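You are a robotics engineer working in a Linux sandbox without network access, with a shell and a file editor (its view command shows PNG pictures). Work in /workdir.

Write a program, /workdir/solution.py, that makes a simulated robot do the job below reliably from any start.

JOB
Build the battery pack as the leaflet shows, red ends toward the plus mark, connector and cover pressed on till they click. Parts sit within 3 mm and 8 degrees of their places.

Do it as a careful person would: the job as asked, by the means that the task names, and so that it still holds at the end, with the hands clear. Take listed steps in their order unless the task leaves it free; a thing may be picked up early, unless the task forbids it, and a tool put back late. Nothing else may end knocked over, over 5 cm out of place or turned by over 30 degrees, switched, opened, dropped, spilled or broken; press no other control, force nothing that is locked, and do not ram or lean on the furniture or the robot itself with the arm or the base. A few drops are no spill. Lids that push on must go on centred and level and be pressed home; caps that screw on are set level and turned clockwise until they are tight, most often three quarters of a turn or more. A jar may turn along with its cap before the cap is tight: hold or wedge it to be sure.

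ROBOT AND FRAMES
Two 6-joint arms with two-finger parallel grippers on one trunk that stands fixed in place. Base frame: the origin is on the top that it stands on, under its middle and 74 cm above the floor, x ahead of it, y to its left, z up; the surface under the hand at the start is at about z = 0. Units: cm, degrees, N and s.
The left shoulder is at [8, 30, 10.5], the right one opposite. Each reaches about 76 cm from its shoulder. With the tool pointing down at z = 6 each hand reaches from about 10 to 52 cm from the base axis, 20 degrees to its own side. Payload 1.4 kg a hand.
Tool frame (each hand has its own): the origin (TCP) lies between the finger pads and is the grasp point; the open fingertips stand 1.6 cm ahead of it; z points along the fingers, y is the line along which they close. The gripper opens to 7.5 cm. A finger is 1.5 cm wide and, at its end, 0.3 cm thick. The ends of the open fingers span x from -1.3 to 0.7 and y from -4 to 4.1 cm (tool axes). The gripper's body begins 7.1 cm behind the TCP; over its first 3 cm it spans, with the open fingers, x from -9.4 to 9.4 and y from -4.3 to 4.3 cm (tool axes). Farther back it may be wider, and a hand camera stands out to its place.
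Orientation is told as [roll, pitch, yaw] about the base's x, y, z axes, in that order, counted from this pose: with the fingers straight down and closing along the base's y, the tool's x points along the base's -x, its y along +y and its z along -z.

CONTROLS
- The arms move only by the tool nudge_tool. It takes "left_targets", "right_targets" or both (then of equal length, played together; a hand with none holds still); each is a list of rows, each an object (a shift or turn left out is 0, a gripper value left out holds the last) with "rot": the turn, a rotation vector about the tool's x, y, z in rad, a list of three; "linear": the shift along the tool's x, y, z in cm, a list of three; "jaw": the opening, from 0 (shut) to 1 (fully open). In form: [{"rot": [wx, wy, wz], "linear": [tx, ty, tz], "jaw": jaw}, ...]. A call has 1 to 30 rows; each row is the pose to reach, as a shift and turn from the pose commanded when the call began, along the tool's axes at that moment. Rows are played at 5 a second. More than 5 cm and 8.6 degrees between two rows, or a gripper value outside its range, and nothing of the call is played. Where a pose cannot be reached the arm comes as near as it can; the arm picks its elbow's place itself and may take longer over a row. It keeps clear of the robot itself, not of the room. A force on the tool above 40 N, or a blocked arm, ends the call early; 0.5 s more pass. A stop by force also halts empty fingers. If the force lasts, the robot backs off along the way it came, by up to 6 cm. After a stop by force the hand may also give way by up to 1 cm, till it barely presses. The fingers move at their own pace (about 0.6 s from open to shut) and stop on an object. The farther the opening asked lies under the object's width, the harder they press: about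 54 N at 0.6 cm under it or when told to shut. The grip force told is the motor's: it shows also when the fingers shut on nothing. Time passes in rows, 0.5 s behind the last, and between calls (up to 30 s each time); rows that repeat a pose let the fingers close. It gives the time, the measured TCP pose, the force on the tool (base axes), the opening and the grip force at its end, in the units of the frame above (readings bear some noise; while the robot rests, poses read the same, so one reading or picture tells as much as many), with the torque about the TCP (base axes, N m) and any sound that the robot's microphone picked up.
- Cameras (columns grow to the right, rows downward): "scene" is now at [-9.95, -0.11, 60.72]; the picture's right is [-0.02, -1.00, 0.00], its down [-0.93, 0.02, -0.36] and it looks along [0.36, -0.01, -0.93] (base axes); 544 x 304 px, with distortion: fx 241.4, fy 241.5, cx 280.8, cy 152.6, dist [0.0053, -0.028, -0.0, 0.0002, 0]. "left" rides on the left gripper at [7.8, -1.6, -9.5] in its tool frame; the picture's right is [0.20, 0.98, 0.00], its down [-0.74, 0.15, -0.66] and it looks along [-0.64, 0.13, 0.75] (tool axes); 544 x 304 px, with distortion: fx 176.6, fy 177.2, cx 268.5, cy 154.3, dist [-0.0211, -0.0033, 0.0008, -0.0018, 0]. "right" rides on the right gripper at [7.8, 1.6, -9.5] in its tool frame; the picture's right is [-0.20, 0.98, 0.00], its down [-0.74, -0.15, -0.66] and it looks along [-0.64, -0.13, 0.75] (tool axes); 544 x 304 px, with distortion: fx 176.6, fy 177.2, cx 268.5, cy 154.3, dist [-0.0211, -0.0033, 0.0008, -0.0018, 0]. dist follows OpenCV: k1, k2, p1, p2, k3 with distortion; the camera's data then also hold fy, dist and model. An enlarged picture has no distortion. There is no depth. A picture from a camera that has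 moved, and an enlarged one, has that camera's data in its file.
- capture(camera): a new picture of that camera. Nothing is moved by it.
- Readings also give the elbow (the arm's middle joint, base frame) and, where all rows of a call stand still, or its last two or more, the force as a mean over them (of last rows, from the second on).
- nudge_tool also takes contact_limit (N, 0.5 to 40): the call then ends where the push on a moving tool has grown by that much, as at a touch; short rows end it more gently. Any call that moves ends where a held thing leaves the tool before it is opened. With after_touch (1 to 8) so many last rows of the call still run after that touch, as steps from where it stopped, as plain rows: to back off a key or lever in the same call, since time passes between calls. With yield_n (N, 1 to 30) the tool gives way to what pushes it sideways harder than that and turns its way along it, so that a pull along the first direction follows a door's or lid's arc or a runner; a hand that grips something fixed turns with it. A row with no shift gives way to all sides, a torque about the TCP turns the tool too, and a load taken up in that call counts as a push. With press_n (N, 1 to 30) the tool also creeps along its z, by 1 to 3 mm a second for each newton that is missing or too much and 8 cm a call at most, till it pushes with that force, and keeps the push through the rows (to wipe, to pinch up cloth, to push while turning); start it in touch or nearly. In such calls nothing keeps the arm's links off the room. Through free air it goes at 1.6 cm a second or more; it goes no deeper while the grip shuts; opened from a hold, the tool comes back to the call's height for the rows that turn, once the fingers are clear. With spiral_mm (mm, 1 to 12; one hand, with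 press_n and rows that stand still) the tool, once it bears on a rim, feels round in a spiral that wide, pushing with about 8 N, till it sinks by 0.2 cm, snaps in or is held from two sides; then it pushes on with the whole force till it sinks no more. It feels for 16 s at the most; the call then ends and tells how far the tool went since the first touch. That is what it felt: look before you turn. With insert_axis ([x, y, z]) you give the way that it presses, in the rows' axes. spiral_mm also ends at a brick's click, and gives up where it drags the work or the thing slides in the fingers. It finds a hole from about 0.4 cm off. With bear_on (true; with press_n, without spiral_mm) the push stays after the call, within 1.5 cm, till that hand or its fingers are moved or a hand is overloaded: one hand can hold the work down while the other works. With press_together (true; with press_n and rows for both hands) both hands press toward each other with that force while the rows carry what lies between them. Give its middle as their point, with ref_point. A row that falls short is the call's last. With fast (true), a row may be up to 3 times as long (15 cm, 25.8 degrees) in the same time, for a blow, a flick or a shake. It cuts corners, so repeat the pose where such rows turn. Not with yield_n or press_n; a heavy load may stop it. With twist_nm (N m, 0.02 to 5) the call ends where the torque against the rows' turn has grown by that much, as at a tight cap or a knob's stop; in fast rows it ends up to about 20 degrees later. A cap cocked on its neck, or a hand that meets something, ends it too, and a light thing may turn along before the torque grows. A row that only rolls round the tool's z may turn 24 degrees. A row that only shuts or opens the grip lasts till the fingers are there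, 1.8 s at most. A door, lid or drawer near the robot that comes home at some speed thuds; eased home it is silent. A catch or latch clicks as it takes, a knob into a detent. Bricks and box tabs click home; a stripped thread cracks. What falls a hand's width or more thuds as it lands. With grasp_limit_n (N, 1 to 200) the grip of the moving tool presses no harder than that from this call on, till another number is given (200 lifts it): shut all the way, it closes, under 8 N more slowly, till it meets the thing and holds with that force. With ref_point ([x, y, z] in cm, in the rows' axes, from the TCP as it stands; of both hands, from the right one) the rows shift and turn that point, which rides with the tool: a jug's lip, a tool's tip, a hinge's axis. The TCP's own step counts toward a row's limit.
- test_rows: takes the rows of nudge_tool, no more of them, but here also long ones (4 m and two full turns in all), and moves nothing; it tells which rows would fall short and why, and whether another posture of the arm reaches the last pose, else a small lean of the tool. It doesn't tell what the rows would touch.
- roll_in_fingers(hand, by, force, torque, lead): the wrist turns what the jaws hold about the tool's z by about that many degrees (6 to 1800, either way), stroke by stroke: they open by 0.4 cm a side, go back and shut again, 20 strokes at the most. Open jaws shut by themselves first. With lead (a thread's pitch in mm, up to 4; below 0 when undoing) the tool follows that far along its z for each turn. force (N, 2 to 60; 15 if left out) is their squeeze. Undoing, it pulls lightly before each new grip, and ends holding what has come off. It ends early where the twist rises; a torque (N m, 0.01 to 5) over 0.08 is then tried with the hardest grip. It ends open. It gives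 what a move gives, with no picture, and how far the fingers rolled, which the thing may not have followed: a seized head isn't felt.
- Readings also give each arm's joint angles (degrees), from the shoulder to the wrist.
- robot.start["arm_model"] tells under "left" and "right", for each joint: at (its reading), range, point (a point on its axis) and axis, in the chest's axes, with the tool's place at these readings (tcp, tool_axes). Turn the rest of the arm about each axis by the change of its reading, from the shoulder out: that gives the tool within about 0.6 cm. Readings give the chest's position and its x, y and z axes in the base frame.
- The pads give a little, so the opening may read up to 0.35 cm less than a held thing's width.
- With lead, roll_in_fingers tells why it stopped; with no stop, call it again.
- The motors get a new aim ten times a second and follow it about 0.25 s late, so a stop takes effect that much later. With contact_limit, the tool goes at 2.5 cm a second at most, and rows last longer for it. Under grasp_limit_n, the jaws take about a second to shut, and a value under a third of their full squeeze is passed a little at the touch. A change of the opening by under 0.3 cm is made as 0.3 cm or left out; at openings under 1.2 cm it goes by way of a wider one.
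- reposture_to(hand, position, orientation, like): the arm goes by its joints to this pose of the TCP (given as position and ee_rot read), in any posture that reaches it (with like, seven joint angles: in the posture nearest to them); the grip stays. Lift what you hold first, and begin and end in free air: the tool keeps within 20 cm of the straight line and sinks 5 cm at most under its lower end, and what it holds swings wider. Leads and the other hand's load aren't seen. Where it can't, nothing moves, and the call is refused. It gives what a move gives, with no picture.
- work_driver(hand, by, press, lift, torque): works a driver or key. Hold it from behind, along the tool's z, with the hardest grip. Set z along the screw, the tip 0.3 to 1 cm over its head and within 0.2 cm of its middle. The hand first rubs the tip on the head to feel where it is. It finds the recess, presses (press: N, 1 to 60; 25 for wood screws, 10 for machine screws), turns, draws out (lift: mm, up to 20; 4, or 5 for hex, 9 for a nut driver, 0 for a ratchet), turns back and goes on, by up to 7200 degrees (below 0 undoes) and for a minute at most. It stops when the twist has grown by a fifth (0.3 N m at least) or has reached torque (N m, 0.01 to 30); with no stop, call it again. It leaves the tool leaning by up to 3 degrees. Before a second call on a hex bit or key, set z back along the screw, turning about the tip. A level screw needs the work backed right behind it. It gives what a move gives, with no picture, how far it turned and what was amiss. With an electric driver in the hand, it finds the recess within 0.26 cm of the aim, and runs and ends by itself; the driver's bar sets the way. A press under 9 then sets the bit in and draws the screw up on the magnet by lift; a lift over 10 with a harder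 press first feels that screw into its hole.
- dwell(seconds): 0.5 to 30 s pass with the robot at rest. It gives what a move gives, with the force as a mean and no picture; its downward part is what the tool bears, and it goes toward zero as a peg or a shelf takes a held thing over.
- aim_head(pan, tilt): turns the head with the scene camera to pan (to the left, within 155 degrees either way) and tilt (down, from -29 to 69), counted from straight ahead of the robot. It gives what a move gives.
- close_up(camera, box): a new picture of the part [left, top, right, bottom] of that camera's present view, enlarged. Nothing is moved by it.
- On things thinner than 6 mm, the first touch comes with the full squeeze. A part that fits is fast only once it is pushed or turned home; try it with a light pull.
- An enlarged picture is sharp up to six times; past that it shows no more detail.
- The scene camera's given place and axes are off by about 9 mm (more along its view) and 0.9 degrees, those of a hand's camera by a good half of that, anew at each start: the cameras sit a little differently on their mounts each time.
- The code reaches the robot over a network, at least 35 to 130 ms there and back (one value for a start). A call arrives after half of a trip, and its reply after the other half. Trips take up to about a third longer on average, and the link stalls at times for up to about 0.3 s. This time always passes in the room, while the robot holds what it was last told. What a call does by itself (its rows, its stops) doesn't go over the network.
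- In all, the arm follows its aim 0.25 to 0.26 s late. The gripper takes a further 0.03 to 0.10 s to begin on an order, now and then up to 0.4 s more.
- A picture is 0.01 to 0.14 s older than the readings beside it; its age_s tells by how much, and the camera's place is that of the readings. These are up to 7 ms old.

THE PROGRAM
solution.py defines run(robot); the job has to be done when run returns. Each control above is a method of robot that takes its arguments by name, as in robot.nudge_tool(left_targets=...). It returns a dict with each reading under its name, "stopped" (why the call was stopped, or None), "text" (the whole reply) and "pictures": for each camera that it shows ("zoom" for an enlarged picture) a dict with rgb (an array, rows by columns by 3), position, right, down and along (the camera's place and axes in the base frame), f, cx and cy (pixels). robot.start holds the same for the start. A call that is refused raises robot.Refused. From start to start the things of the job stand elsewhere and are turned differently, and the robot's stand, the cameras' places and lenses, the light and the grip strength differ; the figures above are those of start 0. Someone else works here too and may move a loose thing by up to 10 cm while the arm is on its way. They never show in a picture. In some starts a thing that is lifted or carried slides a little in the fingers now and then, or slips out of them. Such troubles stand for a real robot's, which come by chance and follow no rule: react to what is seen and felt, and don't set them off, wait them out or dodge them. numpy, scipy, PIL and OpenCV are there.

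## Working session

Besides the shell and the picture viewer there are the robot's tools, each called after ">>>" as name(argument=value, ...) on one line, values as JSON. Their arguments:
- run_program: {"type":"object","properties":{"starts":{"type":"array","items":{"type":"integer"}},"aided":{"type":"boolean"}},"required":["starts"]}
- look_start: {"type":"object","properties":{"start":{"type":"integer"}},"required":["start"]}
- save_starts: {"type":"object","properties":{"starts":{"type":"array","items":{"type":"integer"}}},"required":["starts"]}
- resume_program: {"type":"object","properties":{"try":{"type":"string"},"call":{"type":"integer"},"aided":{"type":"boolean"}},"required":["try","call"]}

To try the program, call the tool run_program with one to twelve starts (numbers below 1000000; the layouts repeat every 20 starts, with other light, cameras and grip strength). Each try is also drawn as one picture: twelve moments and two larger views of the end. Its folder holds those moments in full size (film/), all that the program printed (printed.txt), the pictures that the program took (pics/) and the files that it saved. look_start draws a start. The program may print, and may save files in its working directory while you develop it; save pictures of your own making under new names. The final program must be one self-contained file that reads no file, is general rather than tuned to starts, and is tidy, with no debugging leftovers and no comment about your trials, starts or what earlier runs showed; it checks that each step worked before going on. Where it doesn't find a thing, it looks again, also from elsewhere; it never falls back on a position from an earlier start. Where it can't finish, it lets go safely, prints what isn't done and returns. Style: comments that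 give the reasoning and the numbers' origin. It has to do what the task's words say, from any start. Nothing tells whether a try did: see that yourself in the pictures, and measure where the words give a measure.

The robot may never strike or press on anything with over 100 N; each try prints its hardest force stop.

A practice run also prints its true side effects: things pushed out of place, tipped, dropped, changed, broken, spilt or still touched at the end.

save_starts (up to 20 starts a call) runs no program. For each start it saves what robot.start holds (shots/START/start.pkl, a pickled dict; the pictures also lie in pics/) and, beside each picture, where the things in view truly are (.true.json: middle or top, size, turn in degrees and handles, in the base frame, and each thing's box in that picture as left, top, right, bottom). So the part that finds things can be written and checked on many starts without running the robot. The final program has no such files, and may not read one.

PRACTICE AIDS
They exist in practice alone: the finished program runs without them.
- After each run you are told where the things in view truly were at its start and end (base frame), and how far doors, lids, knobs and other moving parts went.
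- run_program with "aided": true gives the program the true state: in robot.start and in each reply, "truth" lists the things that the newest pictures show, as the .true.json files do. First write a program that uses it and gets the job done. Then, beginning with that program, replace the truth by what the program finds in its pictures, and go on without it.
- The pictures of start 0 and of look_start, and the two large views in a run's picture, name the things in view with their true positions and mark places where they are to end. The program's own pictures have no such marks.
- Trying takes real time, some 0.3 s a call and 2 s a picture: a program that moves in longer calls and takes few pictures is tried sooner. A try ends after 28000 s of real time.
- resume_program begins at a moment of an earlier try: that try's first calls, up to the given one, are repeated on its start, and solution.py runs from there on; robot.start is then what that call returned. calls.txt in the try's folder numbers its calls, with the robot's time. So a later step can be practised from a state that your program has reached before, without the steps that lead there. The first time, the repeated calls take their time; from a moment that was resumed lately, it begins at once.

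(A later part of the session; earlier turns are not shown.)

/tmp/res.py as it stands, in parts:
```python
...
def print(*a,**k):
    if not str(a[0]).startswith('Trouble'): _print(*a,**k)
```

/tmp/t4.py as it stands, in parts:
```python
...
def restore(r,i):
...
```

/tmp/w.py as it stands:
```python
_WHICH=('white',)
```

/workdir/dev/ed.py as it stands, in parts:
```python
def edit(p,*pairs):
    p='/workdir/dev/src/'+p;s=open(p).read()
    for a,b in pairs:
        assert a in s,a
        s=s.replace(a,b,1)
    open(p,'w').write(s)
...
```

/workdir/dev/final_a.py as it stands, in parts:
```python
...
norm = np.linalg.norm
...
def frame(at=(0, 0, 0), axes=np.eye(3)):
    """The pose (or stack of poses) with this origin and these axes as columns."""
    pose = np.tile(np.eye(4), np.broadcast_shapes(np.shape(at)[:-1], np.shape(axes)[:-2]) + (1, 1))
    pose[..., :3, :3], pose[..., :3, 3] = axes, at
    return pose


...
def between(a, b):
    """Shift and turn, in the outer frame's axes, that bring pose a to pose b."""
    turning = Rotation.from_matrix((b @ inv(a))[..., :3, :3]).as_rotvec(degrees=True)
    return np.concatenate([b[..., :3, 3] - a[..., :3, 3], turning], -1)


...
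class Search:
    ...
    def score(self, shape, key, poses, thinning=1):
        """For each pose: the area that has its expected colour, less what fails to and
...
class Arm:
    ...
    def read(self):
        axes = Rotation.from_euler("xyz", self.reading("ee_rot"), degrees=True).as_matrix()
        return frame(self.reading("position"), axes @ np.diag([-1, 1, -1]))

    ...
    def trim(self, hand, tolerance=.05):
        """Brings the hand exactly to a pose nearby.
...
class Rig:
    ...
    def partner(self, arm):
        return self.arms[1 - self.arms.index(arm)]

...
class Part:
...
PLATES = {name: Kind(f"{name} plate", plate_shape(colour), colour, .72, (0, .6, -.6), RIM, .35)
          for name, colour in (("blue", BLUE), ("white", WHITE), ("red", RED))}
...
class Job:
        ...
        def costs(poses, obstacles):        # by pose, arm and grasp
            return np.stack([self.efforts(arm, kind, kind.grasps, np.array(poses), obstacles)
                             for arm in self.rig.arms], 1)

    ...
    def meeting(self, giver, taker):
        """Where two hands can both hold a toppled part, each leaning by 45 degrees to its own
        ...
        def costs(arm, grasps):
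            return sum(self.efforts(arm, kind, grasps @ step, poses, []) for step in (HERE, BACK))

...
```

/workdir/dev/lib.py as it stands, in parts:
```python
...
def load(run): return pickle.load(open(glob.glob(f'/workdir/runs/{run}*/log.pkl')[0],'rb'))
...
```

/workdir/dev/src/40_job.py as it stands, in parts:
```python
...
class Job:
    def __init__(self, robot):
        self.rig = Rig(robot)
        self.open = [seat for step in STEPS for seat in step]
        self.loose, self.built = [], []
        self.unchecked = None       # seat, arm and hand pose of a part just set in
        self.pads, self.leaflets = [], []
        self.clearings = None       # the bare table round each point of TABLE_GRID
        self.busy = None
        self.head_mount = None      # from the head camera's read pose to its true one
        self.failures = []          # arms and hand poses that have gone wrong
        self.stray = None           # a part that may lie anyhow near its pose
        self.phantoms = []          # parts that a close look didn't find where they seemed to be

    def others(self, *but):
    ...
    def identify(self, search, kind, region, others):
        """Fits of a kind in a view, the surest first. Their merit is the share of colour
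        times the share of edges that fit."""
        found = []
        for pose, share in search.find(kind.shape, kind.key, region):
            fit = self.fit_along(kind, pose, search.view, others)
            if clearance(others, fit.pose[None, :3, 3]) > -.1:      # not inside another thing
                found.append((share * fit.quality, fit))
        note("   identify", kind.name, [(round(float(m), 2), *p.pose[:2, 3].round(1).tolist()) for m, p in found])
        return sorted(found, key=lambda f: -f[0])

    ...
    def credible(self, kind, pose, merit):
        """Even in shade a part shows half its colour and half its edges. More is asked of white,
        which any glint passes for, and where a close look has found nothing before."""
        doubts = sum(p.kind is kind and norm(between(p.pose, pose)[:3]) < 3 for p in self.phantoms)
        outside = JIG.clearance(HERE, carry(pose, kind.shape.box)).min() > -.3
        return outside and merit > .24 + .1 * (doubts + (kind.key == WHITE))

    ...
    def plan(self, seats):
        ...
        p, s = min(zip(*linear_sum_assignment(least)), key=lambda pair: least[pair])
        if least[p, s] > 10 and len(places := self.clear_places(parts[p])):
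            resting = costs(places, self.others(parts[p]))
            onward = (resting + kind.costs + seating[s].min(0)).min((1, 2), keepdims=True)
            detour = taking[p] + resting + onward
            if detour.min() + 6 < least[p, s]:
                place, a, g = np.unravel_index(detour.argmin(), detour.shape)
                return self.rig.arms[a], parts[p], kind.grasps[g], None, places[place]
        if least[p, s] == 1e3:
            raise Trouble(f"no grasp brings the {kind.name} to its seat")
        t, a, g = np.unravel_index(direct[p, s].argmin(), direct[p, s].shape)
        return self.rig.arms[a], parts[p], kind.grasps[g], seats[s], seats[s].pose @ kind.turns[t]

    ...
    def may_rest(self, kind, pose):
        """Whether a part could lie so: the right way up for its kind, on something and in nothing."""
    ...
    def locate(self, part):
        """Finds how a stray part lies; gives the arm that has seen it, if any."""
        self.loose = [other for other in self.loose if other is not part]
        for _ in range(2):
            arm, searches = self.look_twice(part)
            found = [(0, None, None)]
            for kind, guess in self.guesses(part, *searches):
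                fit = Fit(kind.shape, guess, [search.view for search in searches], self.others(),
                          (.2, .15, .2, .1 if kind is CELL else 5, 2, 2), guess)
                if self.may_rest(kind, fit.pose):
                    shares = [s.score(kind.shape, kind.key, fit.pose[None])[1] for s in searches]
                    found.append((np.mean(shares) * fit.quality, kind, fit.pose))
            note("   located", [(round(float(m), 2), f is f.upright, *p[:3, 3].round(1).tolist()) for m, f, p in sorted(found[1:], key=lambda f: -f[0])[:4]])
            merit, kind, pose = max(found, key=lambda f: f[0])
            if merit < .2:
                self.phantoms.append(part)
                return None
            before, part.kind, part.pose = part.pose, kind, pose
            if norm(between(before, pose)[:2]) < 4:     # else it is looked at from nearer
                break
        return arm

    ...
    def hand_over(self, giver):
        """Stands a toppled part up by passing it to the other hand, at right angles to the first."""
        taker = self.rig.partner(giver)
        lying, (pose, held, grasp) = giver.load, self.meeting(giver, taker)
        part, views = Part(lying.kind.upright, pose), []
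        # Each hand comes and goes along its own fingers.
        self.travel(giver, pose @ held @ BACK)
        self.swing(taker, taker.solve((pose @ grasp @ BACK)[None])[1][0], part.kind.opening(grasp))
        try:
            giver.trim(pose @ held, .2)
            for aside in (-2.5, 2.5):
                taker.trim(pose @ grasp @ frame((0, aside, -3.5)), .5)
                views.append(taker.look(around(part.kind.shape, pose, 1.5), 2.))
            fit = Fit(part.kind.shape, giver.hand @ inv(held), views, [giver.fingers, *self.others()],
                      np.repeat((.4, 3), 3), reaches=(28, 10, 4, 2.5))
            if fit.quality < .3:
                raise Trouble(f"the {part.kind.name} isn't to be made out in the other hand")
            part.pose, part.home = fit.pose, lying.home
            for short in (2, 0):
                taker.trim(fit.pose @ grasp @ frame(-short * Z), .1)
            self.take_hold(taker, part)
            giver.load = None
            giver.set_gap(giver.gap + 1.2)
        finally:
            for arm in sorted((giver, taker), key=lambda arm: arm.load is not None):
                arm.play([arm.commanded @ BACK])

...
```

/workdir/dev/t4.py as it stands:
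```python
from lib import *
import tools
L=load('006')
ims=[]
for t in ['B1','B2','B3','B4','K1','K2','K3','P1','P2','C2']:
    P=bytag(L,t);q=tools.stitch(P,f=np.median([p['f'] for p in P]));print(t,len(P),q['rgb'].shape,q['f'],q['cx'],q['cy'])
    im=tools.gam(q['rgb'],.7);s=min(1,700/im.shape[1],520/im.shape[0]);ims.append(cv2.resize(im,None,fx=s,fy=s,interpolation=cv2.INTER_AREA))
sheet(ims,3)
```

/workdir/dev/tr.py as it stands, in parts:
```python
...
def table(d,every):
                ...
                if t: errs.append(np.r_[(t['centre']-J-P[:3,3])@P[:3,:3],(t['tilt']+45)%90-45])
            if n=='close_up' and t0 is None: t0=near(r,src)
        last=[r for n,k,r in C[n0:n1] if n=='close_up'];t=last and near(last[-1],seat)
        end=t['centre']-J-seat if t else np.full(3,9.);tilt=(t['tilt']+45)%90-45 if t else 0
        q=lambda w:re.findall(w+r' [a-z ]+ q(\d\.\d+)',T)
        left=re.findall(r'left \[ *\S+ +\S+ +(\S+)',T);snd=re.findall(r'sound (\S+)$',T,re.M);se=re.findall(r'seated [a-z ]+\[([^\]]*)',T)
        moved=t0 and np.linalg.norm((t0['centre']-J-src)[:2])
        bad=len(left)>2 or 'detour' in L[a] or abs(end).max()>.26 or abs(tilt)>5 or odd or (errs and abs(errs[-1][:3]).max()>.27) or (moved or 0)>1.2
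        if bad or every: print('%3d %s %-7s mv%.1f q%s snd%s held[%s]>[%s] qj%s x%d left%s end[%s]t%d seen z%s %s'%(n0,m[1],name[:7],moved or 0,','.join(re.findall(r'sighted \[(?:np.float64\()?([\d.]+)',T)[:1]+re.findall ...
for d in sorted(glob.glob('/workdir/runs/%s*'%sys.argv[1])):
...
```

```bash
cd /workdir && cp dev/final_a.py solution.py; for s in 8024 8027; do echo == $s; grep -n "DROP\|TROUBLE\|located\|fetch\|retrieve\|hand over\|comb" runs/071_start$s/notes.txt | cut -d: -f2- | cut -c1-210 | head -34; done
```

```text
== 8024
[131] DROP white plate trim 3 4
[133] TROUBLE the white plate has slipped out of the fingers
[135] retrieve t=250
[147]    located [(0.45, True, -1.5, 3.4, 2.3), (0.44, True, -1.5, 3.4, 2.3), (0.32, True, -1.8, 4.0, 2.2), (0.32, True, -1.8, 4.0, 2.2)]
[147]    fetch left 1.2 [-1.55  0.    1.74] [ 0.42 -0.   -0.91] 3.4 [-1.48  3.4   2.29] [0.65 0.43 0.63]
[154] TROUBLE the fingers didn't close on the white plate
[156] retrieve t=312
[168]    located [(0.28, False, 9.4, 9.3, 3.4), (0.28, True, -2.3, 3.6, 2.8), (0.27, True, -2.3, 3.5, 2.8), (0.27, True, -3.0, 3.6, 3.1)]
[180]    located [(0.42, True, 20.7, 17.4, 1.2), (0.35, True, 21.3, 17.5, 2.2), (0.34, True, 20.6, 17.5, 1.4), (0.33, True, 21.2, 17.5, 2.2)]
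[180] TROUBLE no grasp reaches the white plate
[182] retrieve t=405
[195]    located []
[237] comb t=501
[251] TROUBLE no grasp brings the white plate to its seat
[266] comb t=660
[279] TROUBLE no grasp brings the white plate to its seat
[294] comb t=780
[307] TROUBLE no grasp brings the white plate to its seat
[322] comb t=882
[335] TROUBLE no grasp brings the white plate to its seat
[350] comb t=980
[363] TROUBLE no grasp brings the white plate to its seat
[378] comb t=1091
[391] TROUBLE no grasp brings the white plate to its seat
[406] comb t=1199
[419] TROUBLE no grasp brings the white plate to its seat
[434] comb t=1313
[447] TROUBLE no grasp brings the white plate to its seat
[462] comb t=1412
[475] TROUBLE no grasp brings the white plate to its seat
[490] comb t=1499
[503] TROUBLE no grasp brings the white plate to its seat
[518] comb t=1588
[531] TROUBLE no grasp brings the white plate to its seat
== 8027
[128] DROP white plate end 10 11
[130] TROUBLE the white plate has slipped out of the fingers
[132] retrieve t=208
[144]    located [(0.78, True, -0.4, -3.5, 2.1), (0.78, True, -0.4, -3.5, 2.1), (0.78, True, -0.4, -3.5, 2.1), (0.76, True, -0.4, -3.5, 2.1)]
[173] DROP white plate mid 18 19
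[175] TROUBLE the white plate has slipped out of the fingers
[177] retrieve t=310
[189]    located [(0.84, False, -0.3, 2.5, 2.3), (0.84, False, -0.3, 2.5, 2.3), (0.84, False, -0.3, 2.5, 2.3), (0.84, False, -0.3, 2.5, 2.3)]
[189]    fetch right 1.2 [ 0.   -0.52  1.47] [-0.    0.14 -0.99] 3.1 [-0.3   2.53  2.34] [-0.01  0.    1.  ]
[198] TROUBLE the fingers didn't close on the white plate
[200] retrieve t=364
[212]    located [(0.8, False, -0.3, 2.5, 2.4), (0.8, False, -0.3, 2.5, 2.4), (0.8, False, -0.3, 2.5, 2.4), (0.8, False, -0.3, 2.5, 2.4)]
[212]    fetch right 1.2 [1.72 0.   1.56] [ 0.14  0.   -0.99] 5.1 [-0.35  2.53  2.36] [-0.  0.  1.]
[221]    hand over 1.6 [24. -0. 12.] [-0.87  0.49  0.  ] [1.71 1.46 0.05] [ 0.99  0.14 -0.  ] [0.   0.07 1.88] [0.   0.99 0.14]
[238] TROUBLE the fingers didn't close on the white plate
[249] retrieve t=503
[261]    located [(0.18, True, -21.6, 17.6, -0.6), (0.18, True, -21.6, 17.6, -0.6), (0.03, False, -38.7, 20.2, 1.3), (0.03, False, -38.7, 20.2, 1.3)]
[291] TROUBLE the fingers didn't close on the white plate
[293] retrieve t=620
[306]    located [(0.78, False, -26.3, 19.9, -0.2), (0.78, False, -26.3, 19.9, -0.2), (0.77, False, -26.3, 19.9, -0.2), (0.77, False, -26.3, 19.9, -0.2)]
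[306]    fetch left 1.2 [1.72 0.   1.56] [ 0.14  0.   -0.99] -0.3 [-26.28  19.87  -0.2 ] [0.03 0.   1.  ]
[314]    hand over 1.9 [24.  0. 17.] [ 1.    0.02 -0.  ] [-1.64  1.95 -0.04] [-0.99  0.14  0.01] [ 0.   -0.52  1.8 ] [ 0.   -0.99 -0.14]
[331] TROUBLE the fingers didn't close on the white plate
    self.retrieve()
```

```bash
cd /workdir && awk -F'[][]' '($2>=212 && $2<=240) || ($2>=306 && $2<=332)' runs/071_start8027/notes.txt | cut -c1-170 | grep -v "fitted jig"; python3 - <<'E'
import pickle,numpy as np
C=pickle.load(open('/workdir/runs/071_start8027/calls.pkl','rb'))
for i in list(range(218,240))+list(range(311,333)):
    n,k,r=C[i-1]
    t=[(x['centre'],x['yaw'],x.get('tilt')) for x in r.get('truth',[]) or [] if 'white' in x['name'] and x['centre'][2]>2.2]
    if n=='nudge_tool': print(i,[s for s in('left','right') if s+'_targets' in k][0],r['left_position'],r['left_finger_gap'],r['right_position'],r['right_finger_gap'],t)
E
```

```text
[212]    fit251 locate white plate q0.54 n91 [  0.22  -0.29  -0.52  -2.65  -0.1  -11.74  -0.04]
[212]    fit252 locate white plate q0.44 n118 [-0.05  0.23  0.13  7.64 -2.23 -1.26  0.25]
[212]    fit253 locate white plate q0.44 n118 [ 0.05 -0.23  0.13 -7.64  2.25 -1.26  0.25]
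[212]    fit254 locate white plate q0.00 n0 [0. 0. 0. 0. 0. 0. 0.]
[212]    fit255 locate white plate q0.00 n0 [0. 0. 0. 0. 0. 0. 0.]
[212]    fit256 locate white plate q0.43 n118 [ 0.07  0.19  0.14  5.15 -1.03 -2.46  0.24]
[212]    fit257 locate white plate q0.43 n118 [-0.08 -0.19  0.14 -5.16  1.03 -2.46  0.24]
[212]    fit258 locate white plate q0.44 n114 [ 0.05 -0.15  0.   -4.5  -0.28  2.41  0.14]
[212]    fit259 locate white plate q0.44 n114 [-0.05  0.15  0.    4.5   0.28  2.41  0.14]
[212]    fit260 locate white plate q0.52 n180 [ 0.12 -0.1  -0.16 -6.63 -8.98 -0.13  0.13]
[212]    fit261 locate white plate q0.52 n180 [-0.12  0.1  -0.16  6.63  8.99 -0.13  0.13]
[212]    fit262 locate white plate q0.14 n84 [-0.16  0.28 -0.07 -8.   -0.51  0.58  0.01]
[212]    fit263 locate white plate q0.12 n84 [ 0.16 -0.29 -0.01  8.91  0.57  0.81  0.01]
[212]    fit264 locate white plate q0.20 n97 [-0.12  0.63  0.15 -1.54  0.76 -0.67  0.03]
[212]    fit265 locate white plate q0.19 n98 [ 0.12 -0.63  0.15  1.61 -0.79 -0.61  0.03]
[212]    fit266 locate white plate q0.42 n165 [  0.19  -0.03   0.31 -12.8  -10.87   4.6    0.11]
[212]    fit267 locate white plate q0.42 n165 [-0.18  0.03  0.31 12.88 10.76  4.49  0.11]
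[212]    fit268 locate lying white plate q0.00 n0 [0. 0. 0. 0. 0. 0. 0.]
[212]    fit269 locate lying white plate q0.00 n0 [0. 0. 0. 0. 0. 0. 0.]
[212]    fit270 locate lying white plate q0.03 n31 [ 0.01  0.05 -0.13 -2.52 -1.85 -2.42 -0.  ]
[212]    fit271 locate lying white plate q0.03 n31 [-0.01 -0.05 -0.13  2.56  1.84 -2.42 -0.  ]
[212]    fit272 locate lying white plate q0.97 n176 [-0.01 -0.01  0.06  0.18  0.77  0.47 -0.01]
[212]    fit273 locate lying white plate q0.97 n176 [ 0.01  0.01  0.06 -0.18 -0.77  0.47 -0.01]
[212]    fit274 locate lying white plate q0.14 n63 [ 0.55 -0.19 -0.17 -0.72  4.42  3.    0.01]
[212]    fit275 locate lying white plate q0.13 n63 [-0.12  0.28 -0.34  0.36 -3.89  1.25  0.  ]
[212]    fit276 locate lying white plate q0.97 n176 [-0.01 -0.01  0.07  2.47  1.39  0.09 -0.01]
[212]    fit277 locate lying white plate q0.97 n176 [ 0.01  0.01  0.07 -2.48 -1.39  0.09 -0.01]
[212]    fit278 locate lying white plate q0.11 n65 [ 0.31  0.03  0.42  0.07  1.7   0.61 -0.03]
[212]    fit279 locate lying white plate q0.11 n65 [-0.31  0.01  0.39  1.92 -1.45  0.93 -0.01]
[212]    fit280 locate lying white plate q0.97 n176 [-0.02 -0.01  0.06  1.18  1.06 -0.07 -0.01]
[212]    fit281 locate lying white plate q0.97 n176 [ 0.02  0.01  0.06 -1.18 -1.06 -0.07 -0.01]
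[212]    fit282 locate lying white plate q0.07 n85 [ 0.34 -0.44 -0.27 -0.11  3.42 -2.67  0.  ]
[212]    fit283 locate lying white plate q0.07 n85 [-0.34  0.44 -0.27  0.11 -3.42 -2.67  0.  ]
[212]    located [(0.8, False, -0.3, 2.5, 2.4), (0.8, False, -0.3, 2.5, 2.4), (0.8, False, -0.3, 2.5, 2.4), (0.8, False, -0.3, 2.5, 2.4)]
[212]    fetch right 1.2 [1.72 0.   1.56] [ 0.14  0.   -0.99] 5.1 [-0.35  2.53  2.36] [-0.  0.  1.]
[219]    gap 0 -> 1.74 57.4
[221]    load q0.79 [-0.   -0.05 -0.    0.    0.   -0.15] 
[221] hand_over right t=424
[221]    hand over 1.6 [24. -0. 12.] [-0.87  0.49  0.  ] [1.71 1.46 0.05] [ 0.99  0.14 -0.  ] [0.   0.07 1.88] [0.   0.99 0.14]
[230]    fit286 hand_over white plate q0.46 n56 [ 0.3   1.01  0.59 -4.33  1.6  -1.68 -0.04]
[235]    gap 0 -> 0.0 42.1
[236]    gap 6.7 -> 6.69 0.1
[238] TROUBLE the fingers didn't close on the white plate
[240] set_down right t=487
[306]    fit431 locate white plate q0.84 n152 [ 0.03  0.36  0.03 -3.74  0.91 -0.3   0.12]
[306]    fit432 locate white plate q0.84 n152 [-0.03 -0.36  0.03  3.73 -0.91 -0.3   0.12]
[306]    fit433 locate white plate q0.82 n153 [-0.06 -0.04 -0.02 -7.37  0.57 -2.27  0.12]
[306]    fit434 locate white plate q0.82 n153 [ 0.06  0.04 -0.02  7.36 -0.57 -2.27  0.12]
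[306]    fit435 locate white plate q0.83 n153 [-0.03 -0.36  0.01 -9.66 -1.39  4.96  0.12]
[306]    fit436 locate white plate q0.83 n153 [0.03 0.36 0.01 9.66 1.39 4.96 0.12]
[306]    fit437 locate white plate q0.14 n70 [  0.06  -0.03   0.15 -13.12   0.7    1.11  -0.01]
[306]    fit438 locate white plate q0.14 n70 [-0.06  0.03  0.15 13.12 -0.7   1.11 -0.01]
[306]    fit439 locate white plate q0.65 n156 [ 0.5   0.74 -0.3  -3.85 -2.28 -8.28  0.09]
[306]    fit440 locate white plate q0.65 n156 [-0.5  -0.74 -0.31  4.14  2.28 -8.14  0.09]
[306]    fit441 locate white plate q0.45 n166 [ 0.48 -0.39 -0.29 17.17 -5.44 -4.5   0.05]
[306]    fit442 locate white plate q0.43 n164 [ -0.47   0.4   -0.29 -16.73   5.48  -4.35   0.05]
[306]    fit443 locate white plate q0.42 n161 [  0.22   0.08  -0.23 -27.49  -4.16   5.35   0.05]
[306]    fit444 locate white plate q0.42 n161 [-0.21 -0.07 -0.23 27.65  4.18  5.46  0.05]
[306]    fit445 locate lying white plate q0.85 n151 [ 0.04 -0.01 -0.15  3.   -2.69  1.1   0.12]
[306]    fit446 locate lying white plate q0.85 n151 [-0.04  0.01 -0.15 -3.    2.69  1.1   0.12]
[306]    fit447 locate lying white plate q0.83 n151 [ 0.03 -0.01 -0.17  2.95 -1.91  0.58  0.12]
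[306]    fit448 locate lying white plate q0.83 n151 [-0.03  0.01 -0.17 -2.95  1.91  0.58  0.12]
[306]    fit449 locate lying white plate q0.22 n100 [  0.13  -0.53  -0.14 -11.11  -0.92   4.14   0.03]
[306]    fit450 locate lying white plate q0.22 n100 [-0.13  0.54 -0.13 11.15  0.99  4.2   0.02]
[306]    fit451 locate lying white plate q0.83 n153 [-0.04 -0.02 -0.13 -8.51  2.34  0.09  0.12]
[306]    fit452 locate lying white plate q0.83 n153 [ 0.04  0.02 -0.13  8.51 -2.34  0.09  0.12]
[306]    fit453 locate lying white plate q0.82 n153 [ 0.05  0.03 -0.03  7.94 -2.45  1.33  0.12]
[306]    fit454 locate lying white plate q0.83 n153 [-0.05 -0.03 -0.04 -7.98  2.45  1.36  0.12]
[306]    fit455 locate lying white plate q0.29 n141 [-0.46  0.12  0.11 -5.6  -2.29 -4.21 -0.02]
[306]    fit456 locate lying white plate q0.31 n141 [ 0.48 -0.13  0.1   5.32  3.08 -4.56 -0.03]
[306]    located [(0.78, False, -26.3, 19.9, -0.2), (0.78, False, -26.3, 19.9, -0.2), (0.77, False, -26.3, 19.9, -0.2), (0.77, False, -26.3, 19.9, -0.2)]
[306]    fetch left 1.2 [1.72 0.   1.56] [ 0.14  0.   -0.99] -0.3 [-26.28  19.87  -0.2 ] [0.03 0.   1.  ]
[312]    gap 0 -> 1.71 56.8
[314]    load q0.58 [-0.08 -0.03  0.   -0.   -0.   -0.76] 
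[314] hand_over left t=669
[314]    hand over 1.9 [24.  0. 17.] [ 1.    0.02 -0.  ] [-1.64  1.95 -0.04] [-0.99  0.14  0.01] [ 0.   -0.52  1.8 ] [ 0.   -0.99 -0.14]
[323]    fit459 hand_over white plate q0.45 n177 [ 0.79 -0.49  0.59  0.05  0.19 -0.36 -0.03]
[328]    gap 0 -> 1.43 57.0
[329]    gap 6.7 -> 6.75 0.0
[331] TROUBLE the fingers didn't close on the white plate
[332] set_down left t=744
219 right [16.03, 51.78, 11.93] 0.0 [36.86, -7.73, 3.96] 1.74 [([38.0, -7.4, 2.3], 114.0, 90)]
220 right [16.03, 51.78, 11.93] 0.0 [36.82, -7.73, 6.13] 1.74 [([38.0, -7.4, 4.4], 160.0, 90)]
222 right [16.03, 51.78, 11.94] 0.0 [20.13, -5.35, 16.9] 1.74 [([21.1, -4.8, 16.9], 62.0, 135)]
223 left [26.18, 6.07, 18.07] 6.72 [20.12, -5.35, 16.89] 1.74 [([21.0, -4.8, 16.9], 62.0, 135)]
224 right [26.18, 6.07, 18.07] 6.72 [21.51, -0.68, 12.05] 1.74 [([22.4, -0.1, 12.1], 62.0, 135)]
225 left [27.1, 2.51, 16.12] 6.72 [21.53, -0.7, 12.04] 1.74 [([22.4, -0.1, 12.1], 62.0, 135)]
226 left [27.06, 2.43, 15.85] 6.72 [21.53, -0.69, 12.04] 1.74 [([22.4, -0.1, 12.1], 62.0, 135)]
228 left [22.65, 4.8, 15.94] 6.72 [21.52, -0.69, 12.04] 1.74 [([22.4, -0.1, 12.1], 62.0, 135)]
229 left [22.66, 4.82, 15.99] 6.72 [21.52, -0.69, 12.04] 1.74 [([22.4, -0.1, 12.1], 62.0, 135)]
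231 left [24.47, 3.74, 15.48] 6.72 [21.52, -0.69, 12.04] 1.74 [([22.4, -0.1, 12.1], 62.0, 135)]
232 left [24.7, 3.71, 15.48] 6.72 [21.52, -0.69, 12.04] 1.74 [([22.4, -0.1, 12.1], 62.0, 135)]
233 left [23.91, 2.35, 14.38] 6.72 [21.52, -0.69, 12.04] 1.74 [([22.4, -0.1, 12.1], 62.0, 135)]
234 left [23.86, 2.26, 14.51] 6.72 [21.52, -0.68, 12.04] 1.74 [([22.4, -0.1, 12.1], 62.0, 135)]
235 left [23.84, 2.24, 14.5] 0.0 [21.52, -0.68, 12.04] 1.74 [([22.4, -0.1, 12.1], 62.0, 135)]
236 left [23.83, 2.25, 14.49] 6.69 [21.52, -0.68, 12.04] 1.74 [([22.4, -0.1, 12.1], 62.0, 135)]
237 left [26.59, 7.72, 18.05] 6.69 [21.52, -0.68, 12.04] 1.74 [([22.4, -0.1, 12.1], 62.0, 135)]
238 right [26.61, 7.72, 18.06] 6.69 [20.4, -5.1, 16.92] 1.74 [([21.2, -4.5, 16.9], 62.0, 135)]
239 left [26.61, 7.73, 18.06] 6.69 [20.39, -5.09, 16.92] 1.74 [([21.2, -4.5, 16.9], 62.0, 135)]
312 left [10.55, 9.53, 2.08] 1.71 [16.09, -51.8, 11.9] 7.25 []
313 left [10.61, 9.59, 7.17] 1.71 [16.09, -51.8, 11.9] 7.25 [([12.3, 9.9, 5.3], 85.0, 89)]
315 left [21.94, 6.28, 23.72] 1.71 [16.07, -51.83, 11.87] 7.25 [([23.2, 5.3, 22.2], -87.0, 134)]
316 right [21.94, 6.3, 23.72] 1.71 [23.34, -7.46, 21.67] 6.75 [([23.2, 5.3, 22.2], -87.0, 134)]
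317 left [21.04, 1.33, 19.2] 1.71 [23.32, -7.44, 21.65] 6.75 [([22.5, 0.4, 17.6], -87.0, 135)]
318 left [21.1, 1.35, 18.82] 1.71 [23.31, -7.44, 21.65] 6.75 [([22.5, 0.4, 17.2], -88.0, 134)]
319 left [21.07, 1.35, 18.89] 1.71 [23.31, -7.44, 21.65] 6.75 [([22.5, 0.4, 17.3], -88.0, 134)]
320 right [21.08, 1.35, 18.89] 1.71 [25.72, -4.61, 19.69] 6.75 [([22.5, 0.4, 17.3], -88.0, 134)]
322 right [21.08, 1.35, 18.89] 1.71 [20.9, -4.76, 19.48] 6.75 [([22.5, 0.4, 17.3], -88.0, 134)]
324 right [21.08, 1.35, 18.9] 1.71 [23.89, -4.05, 18.8] 6.75 [([22.5, 0.4, 17.3], -88.0, 134)]
325 right [21.08, 1.35, 18.9] 1.71 [24.15, -3.9, 19.12] 6.75 [([22.5, 0.4, 17.3], -88.0, 134)]
326 right [21.08, 1.34, 18.9] 1.71 [24.2, -2.42, 18.0] 6.75 [([22.5, 0.4, 17.3], -88.0, 134)]
327 right [21.08, 1.34, 18.9] 1.71 [24.08, -2.33, 17.77] 6.75 [([22.5, 0.4, 17.3], -88.0, 134)]
328 right [21.87, 1.36, 18.75] 1.71 [23.11, -2.37, 17.57] 1.43 [([23.4, 0.5, 17.2], -84.0, 134)]
329 right [21.65, 1.35, 18.78] 1.71 [23.77, -2.35, 17.58] 6.75 [([23.1, 0.5, 17.2], -85.0, 134)]
330 right [21.62, 1.34, 18.78] 1.71 [24.26, -7.49, 22.09] 6.75 [([23.1, 0.5, 17.2], -85.0, 134)]
331 left [22.09, 6.27, 23.34] 1.71 [24.26, -7.48, 22.08] 6.75 [([23.3, 5.3, 21.8], -88.0, 134)]
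332 left [22.07, 6.27, 23.35] 1.71 [24.27, -7.48, 22.08] 6.75 [([23.3, 5.3, 21.8], -88.0, 134)]
```

```bash
cd /workdir && python3 - <<'E'
import glob,re,collections
S=collections.Counter()
for f in sorted(glob.glob('runs/0[4-7]*/notes.txt')):
    L=open(f).read().split('\n')
    for i,l in enumerate(L):
        if 'hand over' in l:
            v=re.findall(r'\[([-0-9. e]+)\]',l.split('hand over')[1])
            ax=[float(x) for x in v[-1].split()]
            cost=l.split('hand over')[1].split()[0]
            kind=next((m.group(1) for x in L[i:i+4] if (m:=re.search(r'hand_over (.*) q',x))),'?')
            res='?'
            for x in L[i+1:i+14]:
                if 'TROUBLE' in x: res='fail '+x.split('TROUBLE')[1][:30];break
                if 'set_down' in x or 'place' in x: res='ok';break
            S[(f[5:8],kind,'endwise' if abs(ax[1])>.5 else 'length',res)]+=1
for k in sorted(S): print(k,S[k])
E
```

```text
('043', '?', 'length', 'ok') 1
('043', 'fingers', 'length', "fail  the fingers didn't close on t") 2
('045', 'blue plate', 'endwise', 'ok') 1
('045', 'board', 'length', 'ok') 1
('045', 'red plate', 'length', 'ok') 2
('045', 'white plate', 'endwise', 'ok') 2
('046', 'connector', 'endwise', 'fail  something holds the hand off ') 1
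('046', 'connector', 'endwise', "fail  the connector isn't to be mad") 1
('046', 'connector', 'endwise', "fail  the fingers didn't close on t") 1
('047', 'blue plate', 'endwise', 'ok') 1
('047', 'board', 'length', 'ok') 1
('047', 'red plate', 'length', 'ok') 1
('047', 'white plate', 'endwise', 'ok') 1
('047', 'white plate', 'length', 'ok') 3
('057', 'blue plate', 'length', 'ok') 1
('057', 'board', 'length', 'ok') 3
('057', 'red plate', 'endwise', 'ok') 1
('057', 'white plate', 'endwise', "fail  the fingers didn't close on t") 1
('057', 'white plate', 'endwise', 'ok') 1
('057', 'white plate', 'length', 'ok') 1
('071', 'white plate', 'endwise', "fail  the fingers didn't close on t") 2
('071', 'white plate', 'endwise', 'ok') 3
('071', 'white plate', 'length', 'ok') 2
```

```bash
cd /workdir && sed -n 1,40p dev/lib.py | cut -c1-200; sed -n 80,120p dev/hooks.py | cut -c1-220; cat /tmp/t4.py | head -30 | cut -c1-220
```

```text
import glob,os,sys,pickle,time,json
for _f in sorted(glob.glob('/workdir/dev/src/*.py')): exec(compile(open(_f).read(),_f,'exec'))
from PIL import Image
np.set_printoptions(precision=3,suppress=True,linewidth=170)
def load(run): return pickle.load(open(glob.glob(f'/workdir/runs/{run}*/log.pkl')[0],'rb'))
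def bytag(log,tag,name='close_up'): return [list(e[2]['pictures'].values())[0] for e in log if e[0]==name and e[1]['tag']==tag]
def draw(view,items,others=(),s=2,g=.65,sp=2.5):
    im=np.clip(view.image/max(1.,np.percentile(view.image,99.5)),0,1)**g
    im=cv2.resize((im*255).astype(np.uint8),None,fx=s,fy=s,interpolation=cv2.INTER_CUBIC)
    cols=[(255,255,0),(255,0,255),(0,255,0),(255,0,0)]
    for i,(sh,po) in enumerate(items):
        pts=outline(sh,po,view,[o for o in list(others)+list(items) if o[1] is not po],sp)[0]
        for u in np.round((view.project(pts)+.5)*s-.5).astype(int):
            if 0<=u[0]<im.shape[1] and 0<=u[1]<im.shape[0]: im[u[1],u[0]]=cols[i%4]
    return im
def sheet(ims,cols,out='/tmp/o.png'):
    h=max(i.shape[0] for i in ims);w=max(i.shape[1] for i in ims);rows=(len(ims)+cols-1)//cols
    W=np.zeros((h*rows,w*cols,3),np.uint8)
    for k,i in enumerate(ims): W[k//cols*h:k//cols*h+i.shape[0],k%cols*w:k%cols*w+i.shape[1]]=i
    Image.fromarray(W).save(out)
def tool(r,h='right'): return frame(r[h+'_position'],Rotation.from_euler('xyz',r[h+'_ee_rot'],degrees=True).as_matrix()@np.diag([-1,1,-1]))
def state_before(log,pic):
    "last readings before a picture"
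    last={}
    for e in log:
        last={**last,**e[2]}
        if any(p is pic for p in e[2].get('pictures',{}).values()): return last
def face(view,pose,o,a,b,ra,rb,s=60,grid=1.):
    A,B=np.meshgrid(np.arange(ra[0],ra[1],1/s),np.arange(rb[1],rb[0],-1/s))
    uv=view.project(carry(pose,np.array(o)+A[...,None]*a+B[...,None]*b))
    im=(np.clip(view.sample(uv,.3)/1.3,0,1)**.7*255).astype(np.uint8).copy()
    for g in np.arange(np.ceil(ra[0]/grid)*grid,ra[1],grid):
        u=int(round((g-ra[0])*s));im[::5,min(u,im.shape[1]-1)]=(255,0,255);cv2.putText(im,'%g'%round(g,2),(u+2,12),0,.4,(255,0,0),1)
    for g in np.arange(np.ceil(rb[0]/grid)*grid,rb[1],grid):
        u=int(round((rb[1]-g)*s));im[min(u,im.shape[0]-1),::5]=(255,0,255);cv2.putText(im,'%g'%round(g,2),(2,u-2),0,.4,(255,0,0),1)
    return im
LAYOUT=CASE_AT={0:(28.6,0),1:(38.6,0),2:(38.6,5),3:(38.6,0),4:(38.6,0),5:(38.6,5),6:(38.6,5),7:(38.6,-10),8:(38.6,-10),9:(38.6,0),10:(33.6,-5),11:(33.6,0),12:(33.6,0),13:(38.6,5),14:(33.6,-5),15:(38.6
def survey(i):
    log=pickle.load(open('/workdir/runs/%s_start%d/log.pkl'%('011' if i<10 else '012',i),'rb'))
    whole=bytag(log,'full')[0];v=View(stitched(bytag(log,'tile'),whole),table_colour(whole),camera_pose(whole))
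    _survey(self)
Job.survey=_sv
_ALWAYS_FEEL=False
_ls=Job.looks_seated
def _l(self,arm,part,hand):
    r=_ls(self,arm,part,hand)
    return r and not (_ALWAYS_FEEL and not part.kind.catch)
Job.looks_seated=_l
_run=run
def run(robot):
    try: _run(robot)
    except Exception as e:
        note(traceback.format_exc()); print(repr(e))
    finally:
        note('end t=%d'%(time.time()-_T0)); pickle.dump(_CALLS,open('calls.pkl','wb')); pickle.dump(_STATES,open('states.pkl','wb')); pickle.dump([{**d,'shape':d['shape'] if isinstance(d['shape'],str) else [(s.corners,s.
exec(open('dev/lib.py').read())
np.set_printoptions(precision=1,suppress=True,linewidth=200)
def restore(r,i):
    S=pickle.load(open('runs/%s/states.pkl'%r,'rb'));s=S[i]
    class R:
        start=S['start'];Refused=KeyError
    J=Job(R());g=J.rig;g.readings.update(s['readings']);g.base=s['base']
    K={k.name:k for k in (BOARD,CELL,CONNECTOR,COVER,*PLATES.values())};SE=[x for st in STEPS for x in st]
    for a,d in zip(g.arms,s['arms']): a.__dict__.update(d)
    J.loose,J.built=([Part(K[n],p) for n,p in s[k]] for k in('loose','built'));J.open=[SE[i] for i in s['open']]
    J.pads=[(Shape([Solid(c,PINK)]),p) for c,p in s['pads']];J.leaflets=[(Shape([Solid(c,WHITE)]),p) for c,p in s['leaflets']]
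    J.busy={a.side:a for a in g.arms}.get(s['busy']);J.clearings=s['clearings']
    return J
if __name__=='__main__':
  for r,i in (('061_start7000',59),('060_start6160',57)):
    J=restore(r,i);arm,part,grasp,seat,pose=J.plan(STEPS[0])
    def swing(arm,end,gap=None):
        print(r,'end',end,'err',arm.error(end[None]), 'base term',np.linalg.solve(arm.stiffness,arm.evidence)[:3])
        pts=np.vstack(hand_points(arm.gap));pw=np.vstack(hand_points(7.2))
        for joints in J.routes(arm.joints,end):
            h=arm.hands_at(joints);rd=J.rig.base@arm.linkage.forward(joints)[0]
            c=[clearance(J.tall,carry(a,p)) for a in (h,rd) for p in (pts,pw)]
            print('  ',[('%.1f'%x.min(),'%.0f'%np.sum(np.maximum(2.5-x,0)**4)) for x in c])
    J.swing=swing;J.park=lambda but=None:None
    J.step_aside(arm,part.kind,part.kind.raised(part.pose)@grasp)
```

```bash
cd /workdir && cat > /tmp/t5.py <<'E'
import re,glob
exec(open('/tmp/t4.py').read().split("if __name__")[0])
note=lambda *a:None
np.set_printoptions(precision=2)
for f in sorted(glob.glob('runs/071*/notes.txt')+glob.glob('runs/057*/notes.txt')):
    r=f.split('/')[1]
    for l in open(f):
        if 'hand over' in l:
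            n=int(l[1:l.index(']')]);C=pickle.load(open('runs/%s/calls.pkl'%r,'rb'));S=pickle.load(open('runs/%s/states.pkl'%r,'rb'))
            J=restore(r,max(k for k in S if k!='start' and k<=n));rd=C[n-2][2] if 'left_position' in C[n-2][2] else C[n-3][2]
            J.rig.readings.update({k:v for k,v in rd.items() if k not in('est','base')})
            name,hand,grip=C[n-1][2]['est'][0]
            if 'plate' not in name: continue
            giver=min(J.rig.arms,key=lambda a:norm((a.hand-hand)[:3,3]));kind=PLATES[name.split()[1]].forms[-1]
            giver.load,giver.grip=Part(kind,hand@grip),grip
            out=[]
            for pen in (0,100):
                up=kind.upright;old=up.costs.copy();up.costs=old+pen*up.endwise
                note=lambda *a:out.append((a[1],a[-2],a[-1]))
                try: J.meeting(giver,J.rig.partner(giver))
                except Trouble as e: pass
                up.costs=old
            print(r,n,name,*out)
E
OMP_NUM_THREADS=1 python3 /tmp/t5.py 2>&1 | sed 's/array//g; s/np.float64//g' | cut -c1-220
```

```text
057_start5104 402 lying red plate ((2.0), ([ 0.  , -0.52,  1.8 ]), ([ 0.  , -0.99, -0.14])) ((10.7), ([0.07, 0.  , 1.88]), ([0.99, 0.  , 0.14]))
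057_start5112 241 lying blue plate ((3.7), ([0.9 , 0.  , 1.78]), ([1., 0., 0.])) ((3.7), ([0.9 , 0.  , 1.78]), ([1., 0., 0.]))
057_start5117 398 lying white plate ((1.7), ([ 0.  , -0.52,  1.8 ]), ([ 0.  , -0.99, -0.14])) ((5.0), ([ 0.53, -0.  ,  1.88]), ([-0.99,  0.  ,  0.14]))
057_start5119 303 lying white plate ((1.3), ([-0.08,  0.  ,  1.8 ]), ([ 0.99,  0.  , -0.14])) ((1.3), ([-0.08,  0.  ,  1.8 ]), ([ 0.99,  0.  , -0.14]))
057_start5119 495 lying white plate ((1.7), ([0.  , 0.07, 1.88]), ([0.  , 0.99, 0.14])) ((5.9), ([-0.53,  0.  ,  1.88]), ([0.99, 0.  , 0.14]))
071_start8025 200 lying white plate ((1.8), ([0.  , 0.07, 1.88]), ([0.  , 0.99, 0.14])) ((10.0), ([-0.53,  0.  ,  1.88]), ([0.99, 0.  , 0.14]))
071_start8025 323 lying white plate ((0.6), ([0.52, 0.  , 1.8 ]), ([ 0.99,  0.  , -0.14])) ((0.6), ([0.52, 0.  , 1.8 ]), ([ 0.99,  0.  , -0.14]))
071_start8027 221 lying white plate ((1.6), ([0.  , 0.07, 1.88]), ([0.  , 0.99, 0.14])) ((12.1), ([1.12, 0.  , 1.8 ]), ([ 0.99,  0.  , -0.14]))
071_start8027 314 lying white plate ((2.0), ([ 0.  , -0.52,  1.8 ]), ([ 0.  , -0.99, -0.14])) ((10.6), ([-0.52,  0.  ,  1.8 ]), ([-0.99,  0.  , -0.14]))
071_start8030 155 lying white plate ((1.9), ([ 0.  , -0.52,  1.8 ]), ([ 0.  , -0.99, -0.14])) ((5.3), ([ 0.53, -0.  ,  1.88]), ([-0.99,  0.  ,  0.14]))
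071_start8034 232 lying white plate ((2.2), ([ 0.  , -0.52,  1.8 ]), ([ 0.  , -0.99, -0.14])) ((5.2), ([ 0.53, -0.  ,  1.88]), ([-0.99,  0.  ,  0.14]))
071_start8034 344 lying white plate ((3.3), ([-0.45,  0.  ,  1.95]), ([-0.96,  0.  ,  0.28])) ((3.3), ([-0.45,  0.  ,  1.95]), ([-0.96,  0.  ,  0.28]))
```

```bash
cd /workdir && cp -r dev/src dev/src_v11 && python3 - <<'E'
exec(open('/workdir/dev/ed.py').read())
edit('40_job.py',('''            for aside in (-2.5, 2.5):
                taker.trim(pose @ grasp @ frame((0, aside, -3.5)), .5)
''','''            for aside in (-2.5, 2.5):       # across the part, so that its long edges tell its depth
                taker.trim(pose @ frame(aside * Y) @ grasp @ frame(-3.5 * Z), .5)
'''),
('''        if least[p, s] == 1e3:
''','''        if least[p, s] == 1e3:
            self.phantoms.append(parts[p])
'''),
('''            found = [(0, None, None)]
''','''            found = []
'''),
('''                if self.may_rest(kind, fit.pose):
                    shares = [s.score(kind.shape, kind.key, fit.pose[None])[1] for s in searches]
                    found.append((np.mean(shares) * fit.quality, kind, fit.pose))
''','''                shares = [s.score(kind.shape, kind.key, fit.pose[None])[1] for s in searches]
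                merit, way = np.mean(shares) * fit.quality, norm(between(part.pose, fit.pose)[:2])
                if merit > .2 and self.may_rest(kind, fit.pose):
                    found.append((merit - .01 * way, way, kind, fit.pose))      # the nearer, the likelier
'''),
('''for m, f, p in sorted(found[1:], key=lambda f: -f[0])[:4]])
            merit, kind, pose = max(found, key=lambda f: f[0])
            if merit < .2:
''','''for m, _, f, p in sorted(found, key=lambda f: -f[0])[:4]])
            if not found:
'''),
('''            before, part.kind, part.pose = part.pose, kind, pose
            if norm(between(before, pose)[:2]) < 4:     # else it is looked at from nearer
''','''            _, way, part.kind, part.pose = max(found, key=lambda f: f[0])
            if way < 4:         # else it is looked at from nearer
'''),
('''        self.phantoms = []          # parts that a close look didn't find where they seemed to be
''','''        self.phantoms = []          # parts that weren't to be had where they seemed to be
'''),
('''which any glint passes for, and where a close look has found nothing before."""''','''which any glint passes for, and where nothing was to be had before."""'''))
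E
grep -n -A24 "def locate" dev/src/40_job.py | cut -c1-130; awk 'length>104 && !/note\(/{print FILENAME":"FNR": "length}' dev/src/*.py
```

```text
815:    def locate(self, part):
816-        """Finds how a stray part lies; gives the arm that has seen it, if any."""
817-        self.loose = [other for other in self.loose if other is not part]
818-        for _ in range(2):
819-            arm, searches = self.look_twice(part)
820-            found = []
821-            for kind, guess in self.guesses(part, *searches):
822-                fit = Fit(kind.shape, guess, [search.view for search in searches], self.others(),
823-                          (.2, .15, .2, .1 if kind is CELL else 5, 2, 2), guess)
824-                shares = [s.score(kind.shape, kind.key, fit.pose[None])[1] for s in searches]
825-                merit, way = np.mean(shares) * fit.quality, norm(between(part.pose, fit.pose)[:2])
826-                if merit > .2 and self.may_rest(kind, fit.pose):
827-                    found.append((merit - .01 * way, way, kind, fit.pose))      # the nearer, the likelier
828-            note("   located", [(round(float(m), 2), f is f.upright, *p[:3, 3].round(1).tolist()) for m, _, f, p in sorted(fou
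829-            if not found:
830-                self.phantoms.append(part)
831-                return None
832-            _, way, part.kind, part.pose = max(found, key=lambda f: f[0])
833-            if way < 4:         # else it is looked at from nearer
834-                break
835-        return arm
836-
837-    def fetch(self, looker, part):
838-        """Takes a part up however it lies, and turns it upright. It may lie among other things,
839-        so the fingers open only a little wider than it is."""
dev/src/40_job.py:827: 106
```

```bash
cd /workdir && python3 - <<'E'
exec(open('/workdir/dev/ed.py').read())
edit('40_job.py',('''                    found.append((merit - .01 * way, way, kind, fit.pose))      # the nearer, the likelier
''','''                    found.append((merit - .01 * way, way, kind, fit.pose))      # nearer is likelier
'''))
E
echo "_WHICH=('plate',);_PHASES=('mid','mid','end')" > /tmp/w.py && ./mk.sh /tmp/w.py dev/drop.py
```

```text
ok
```

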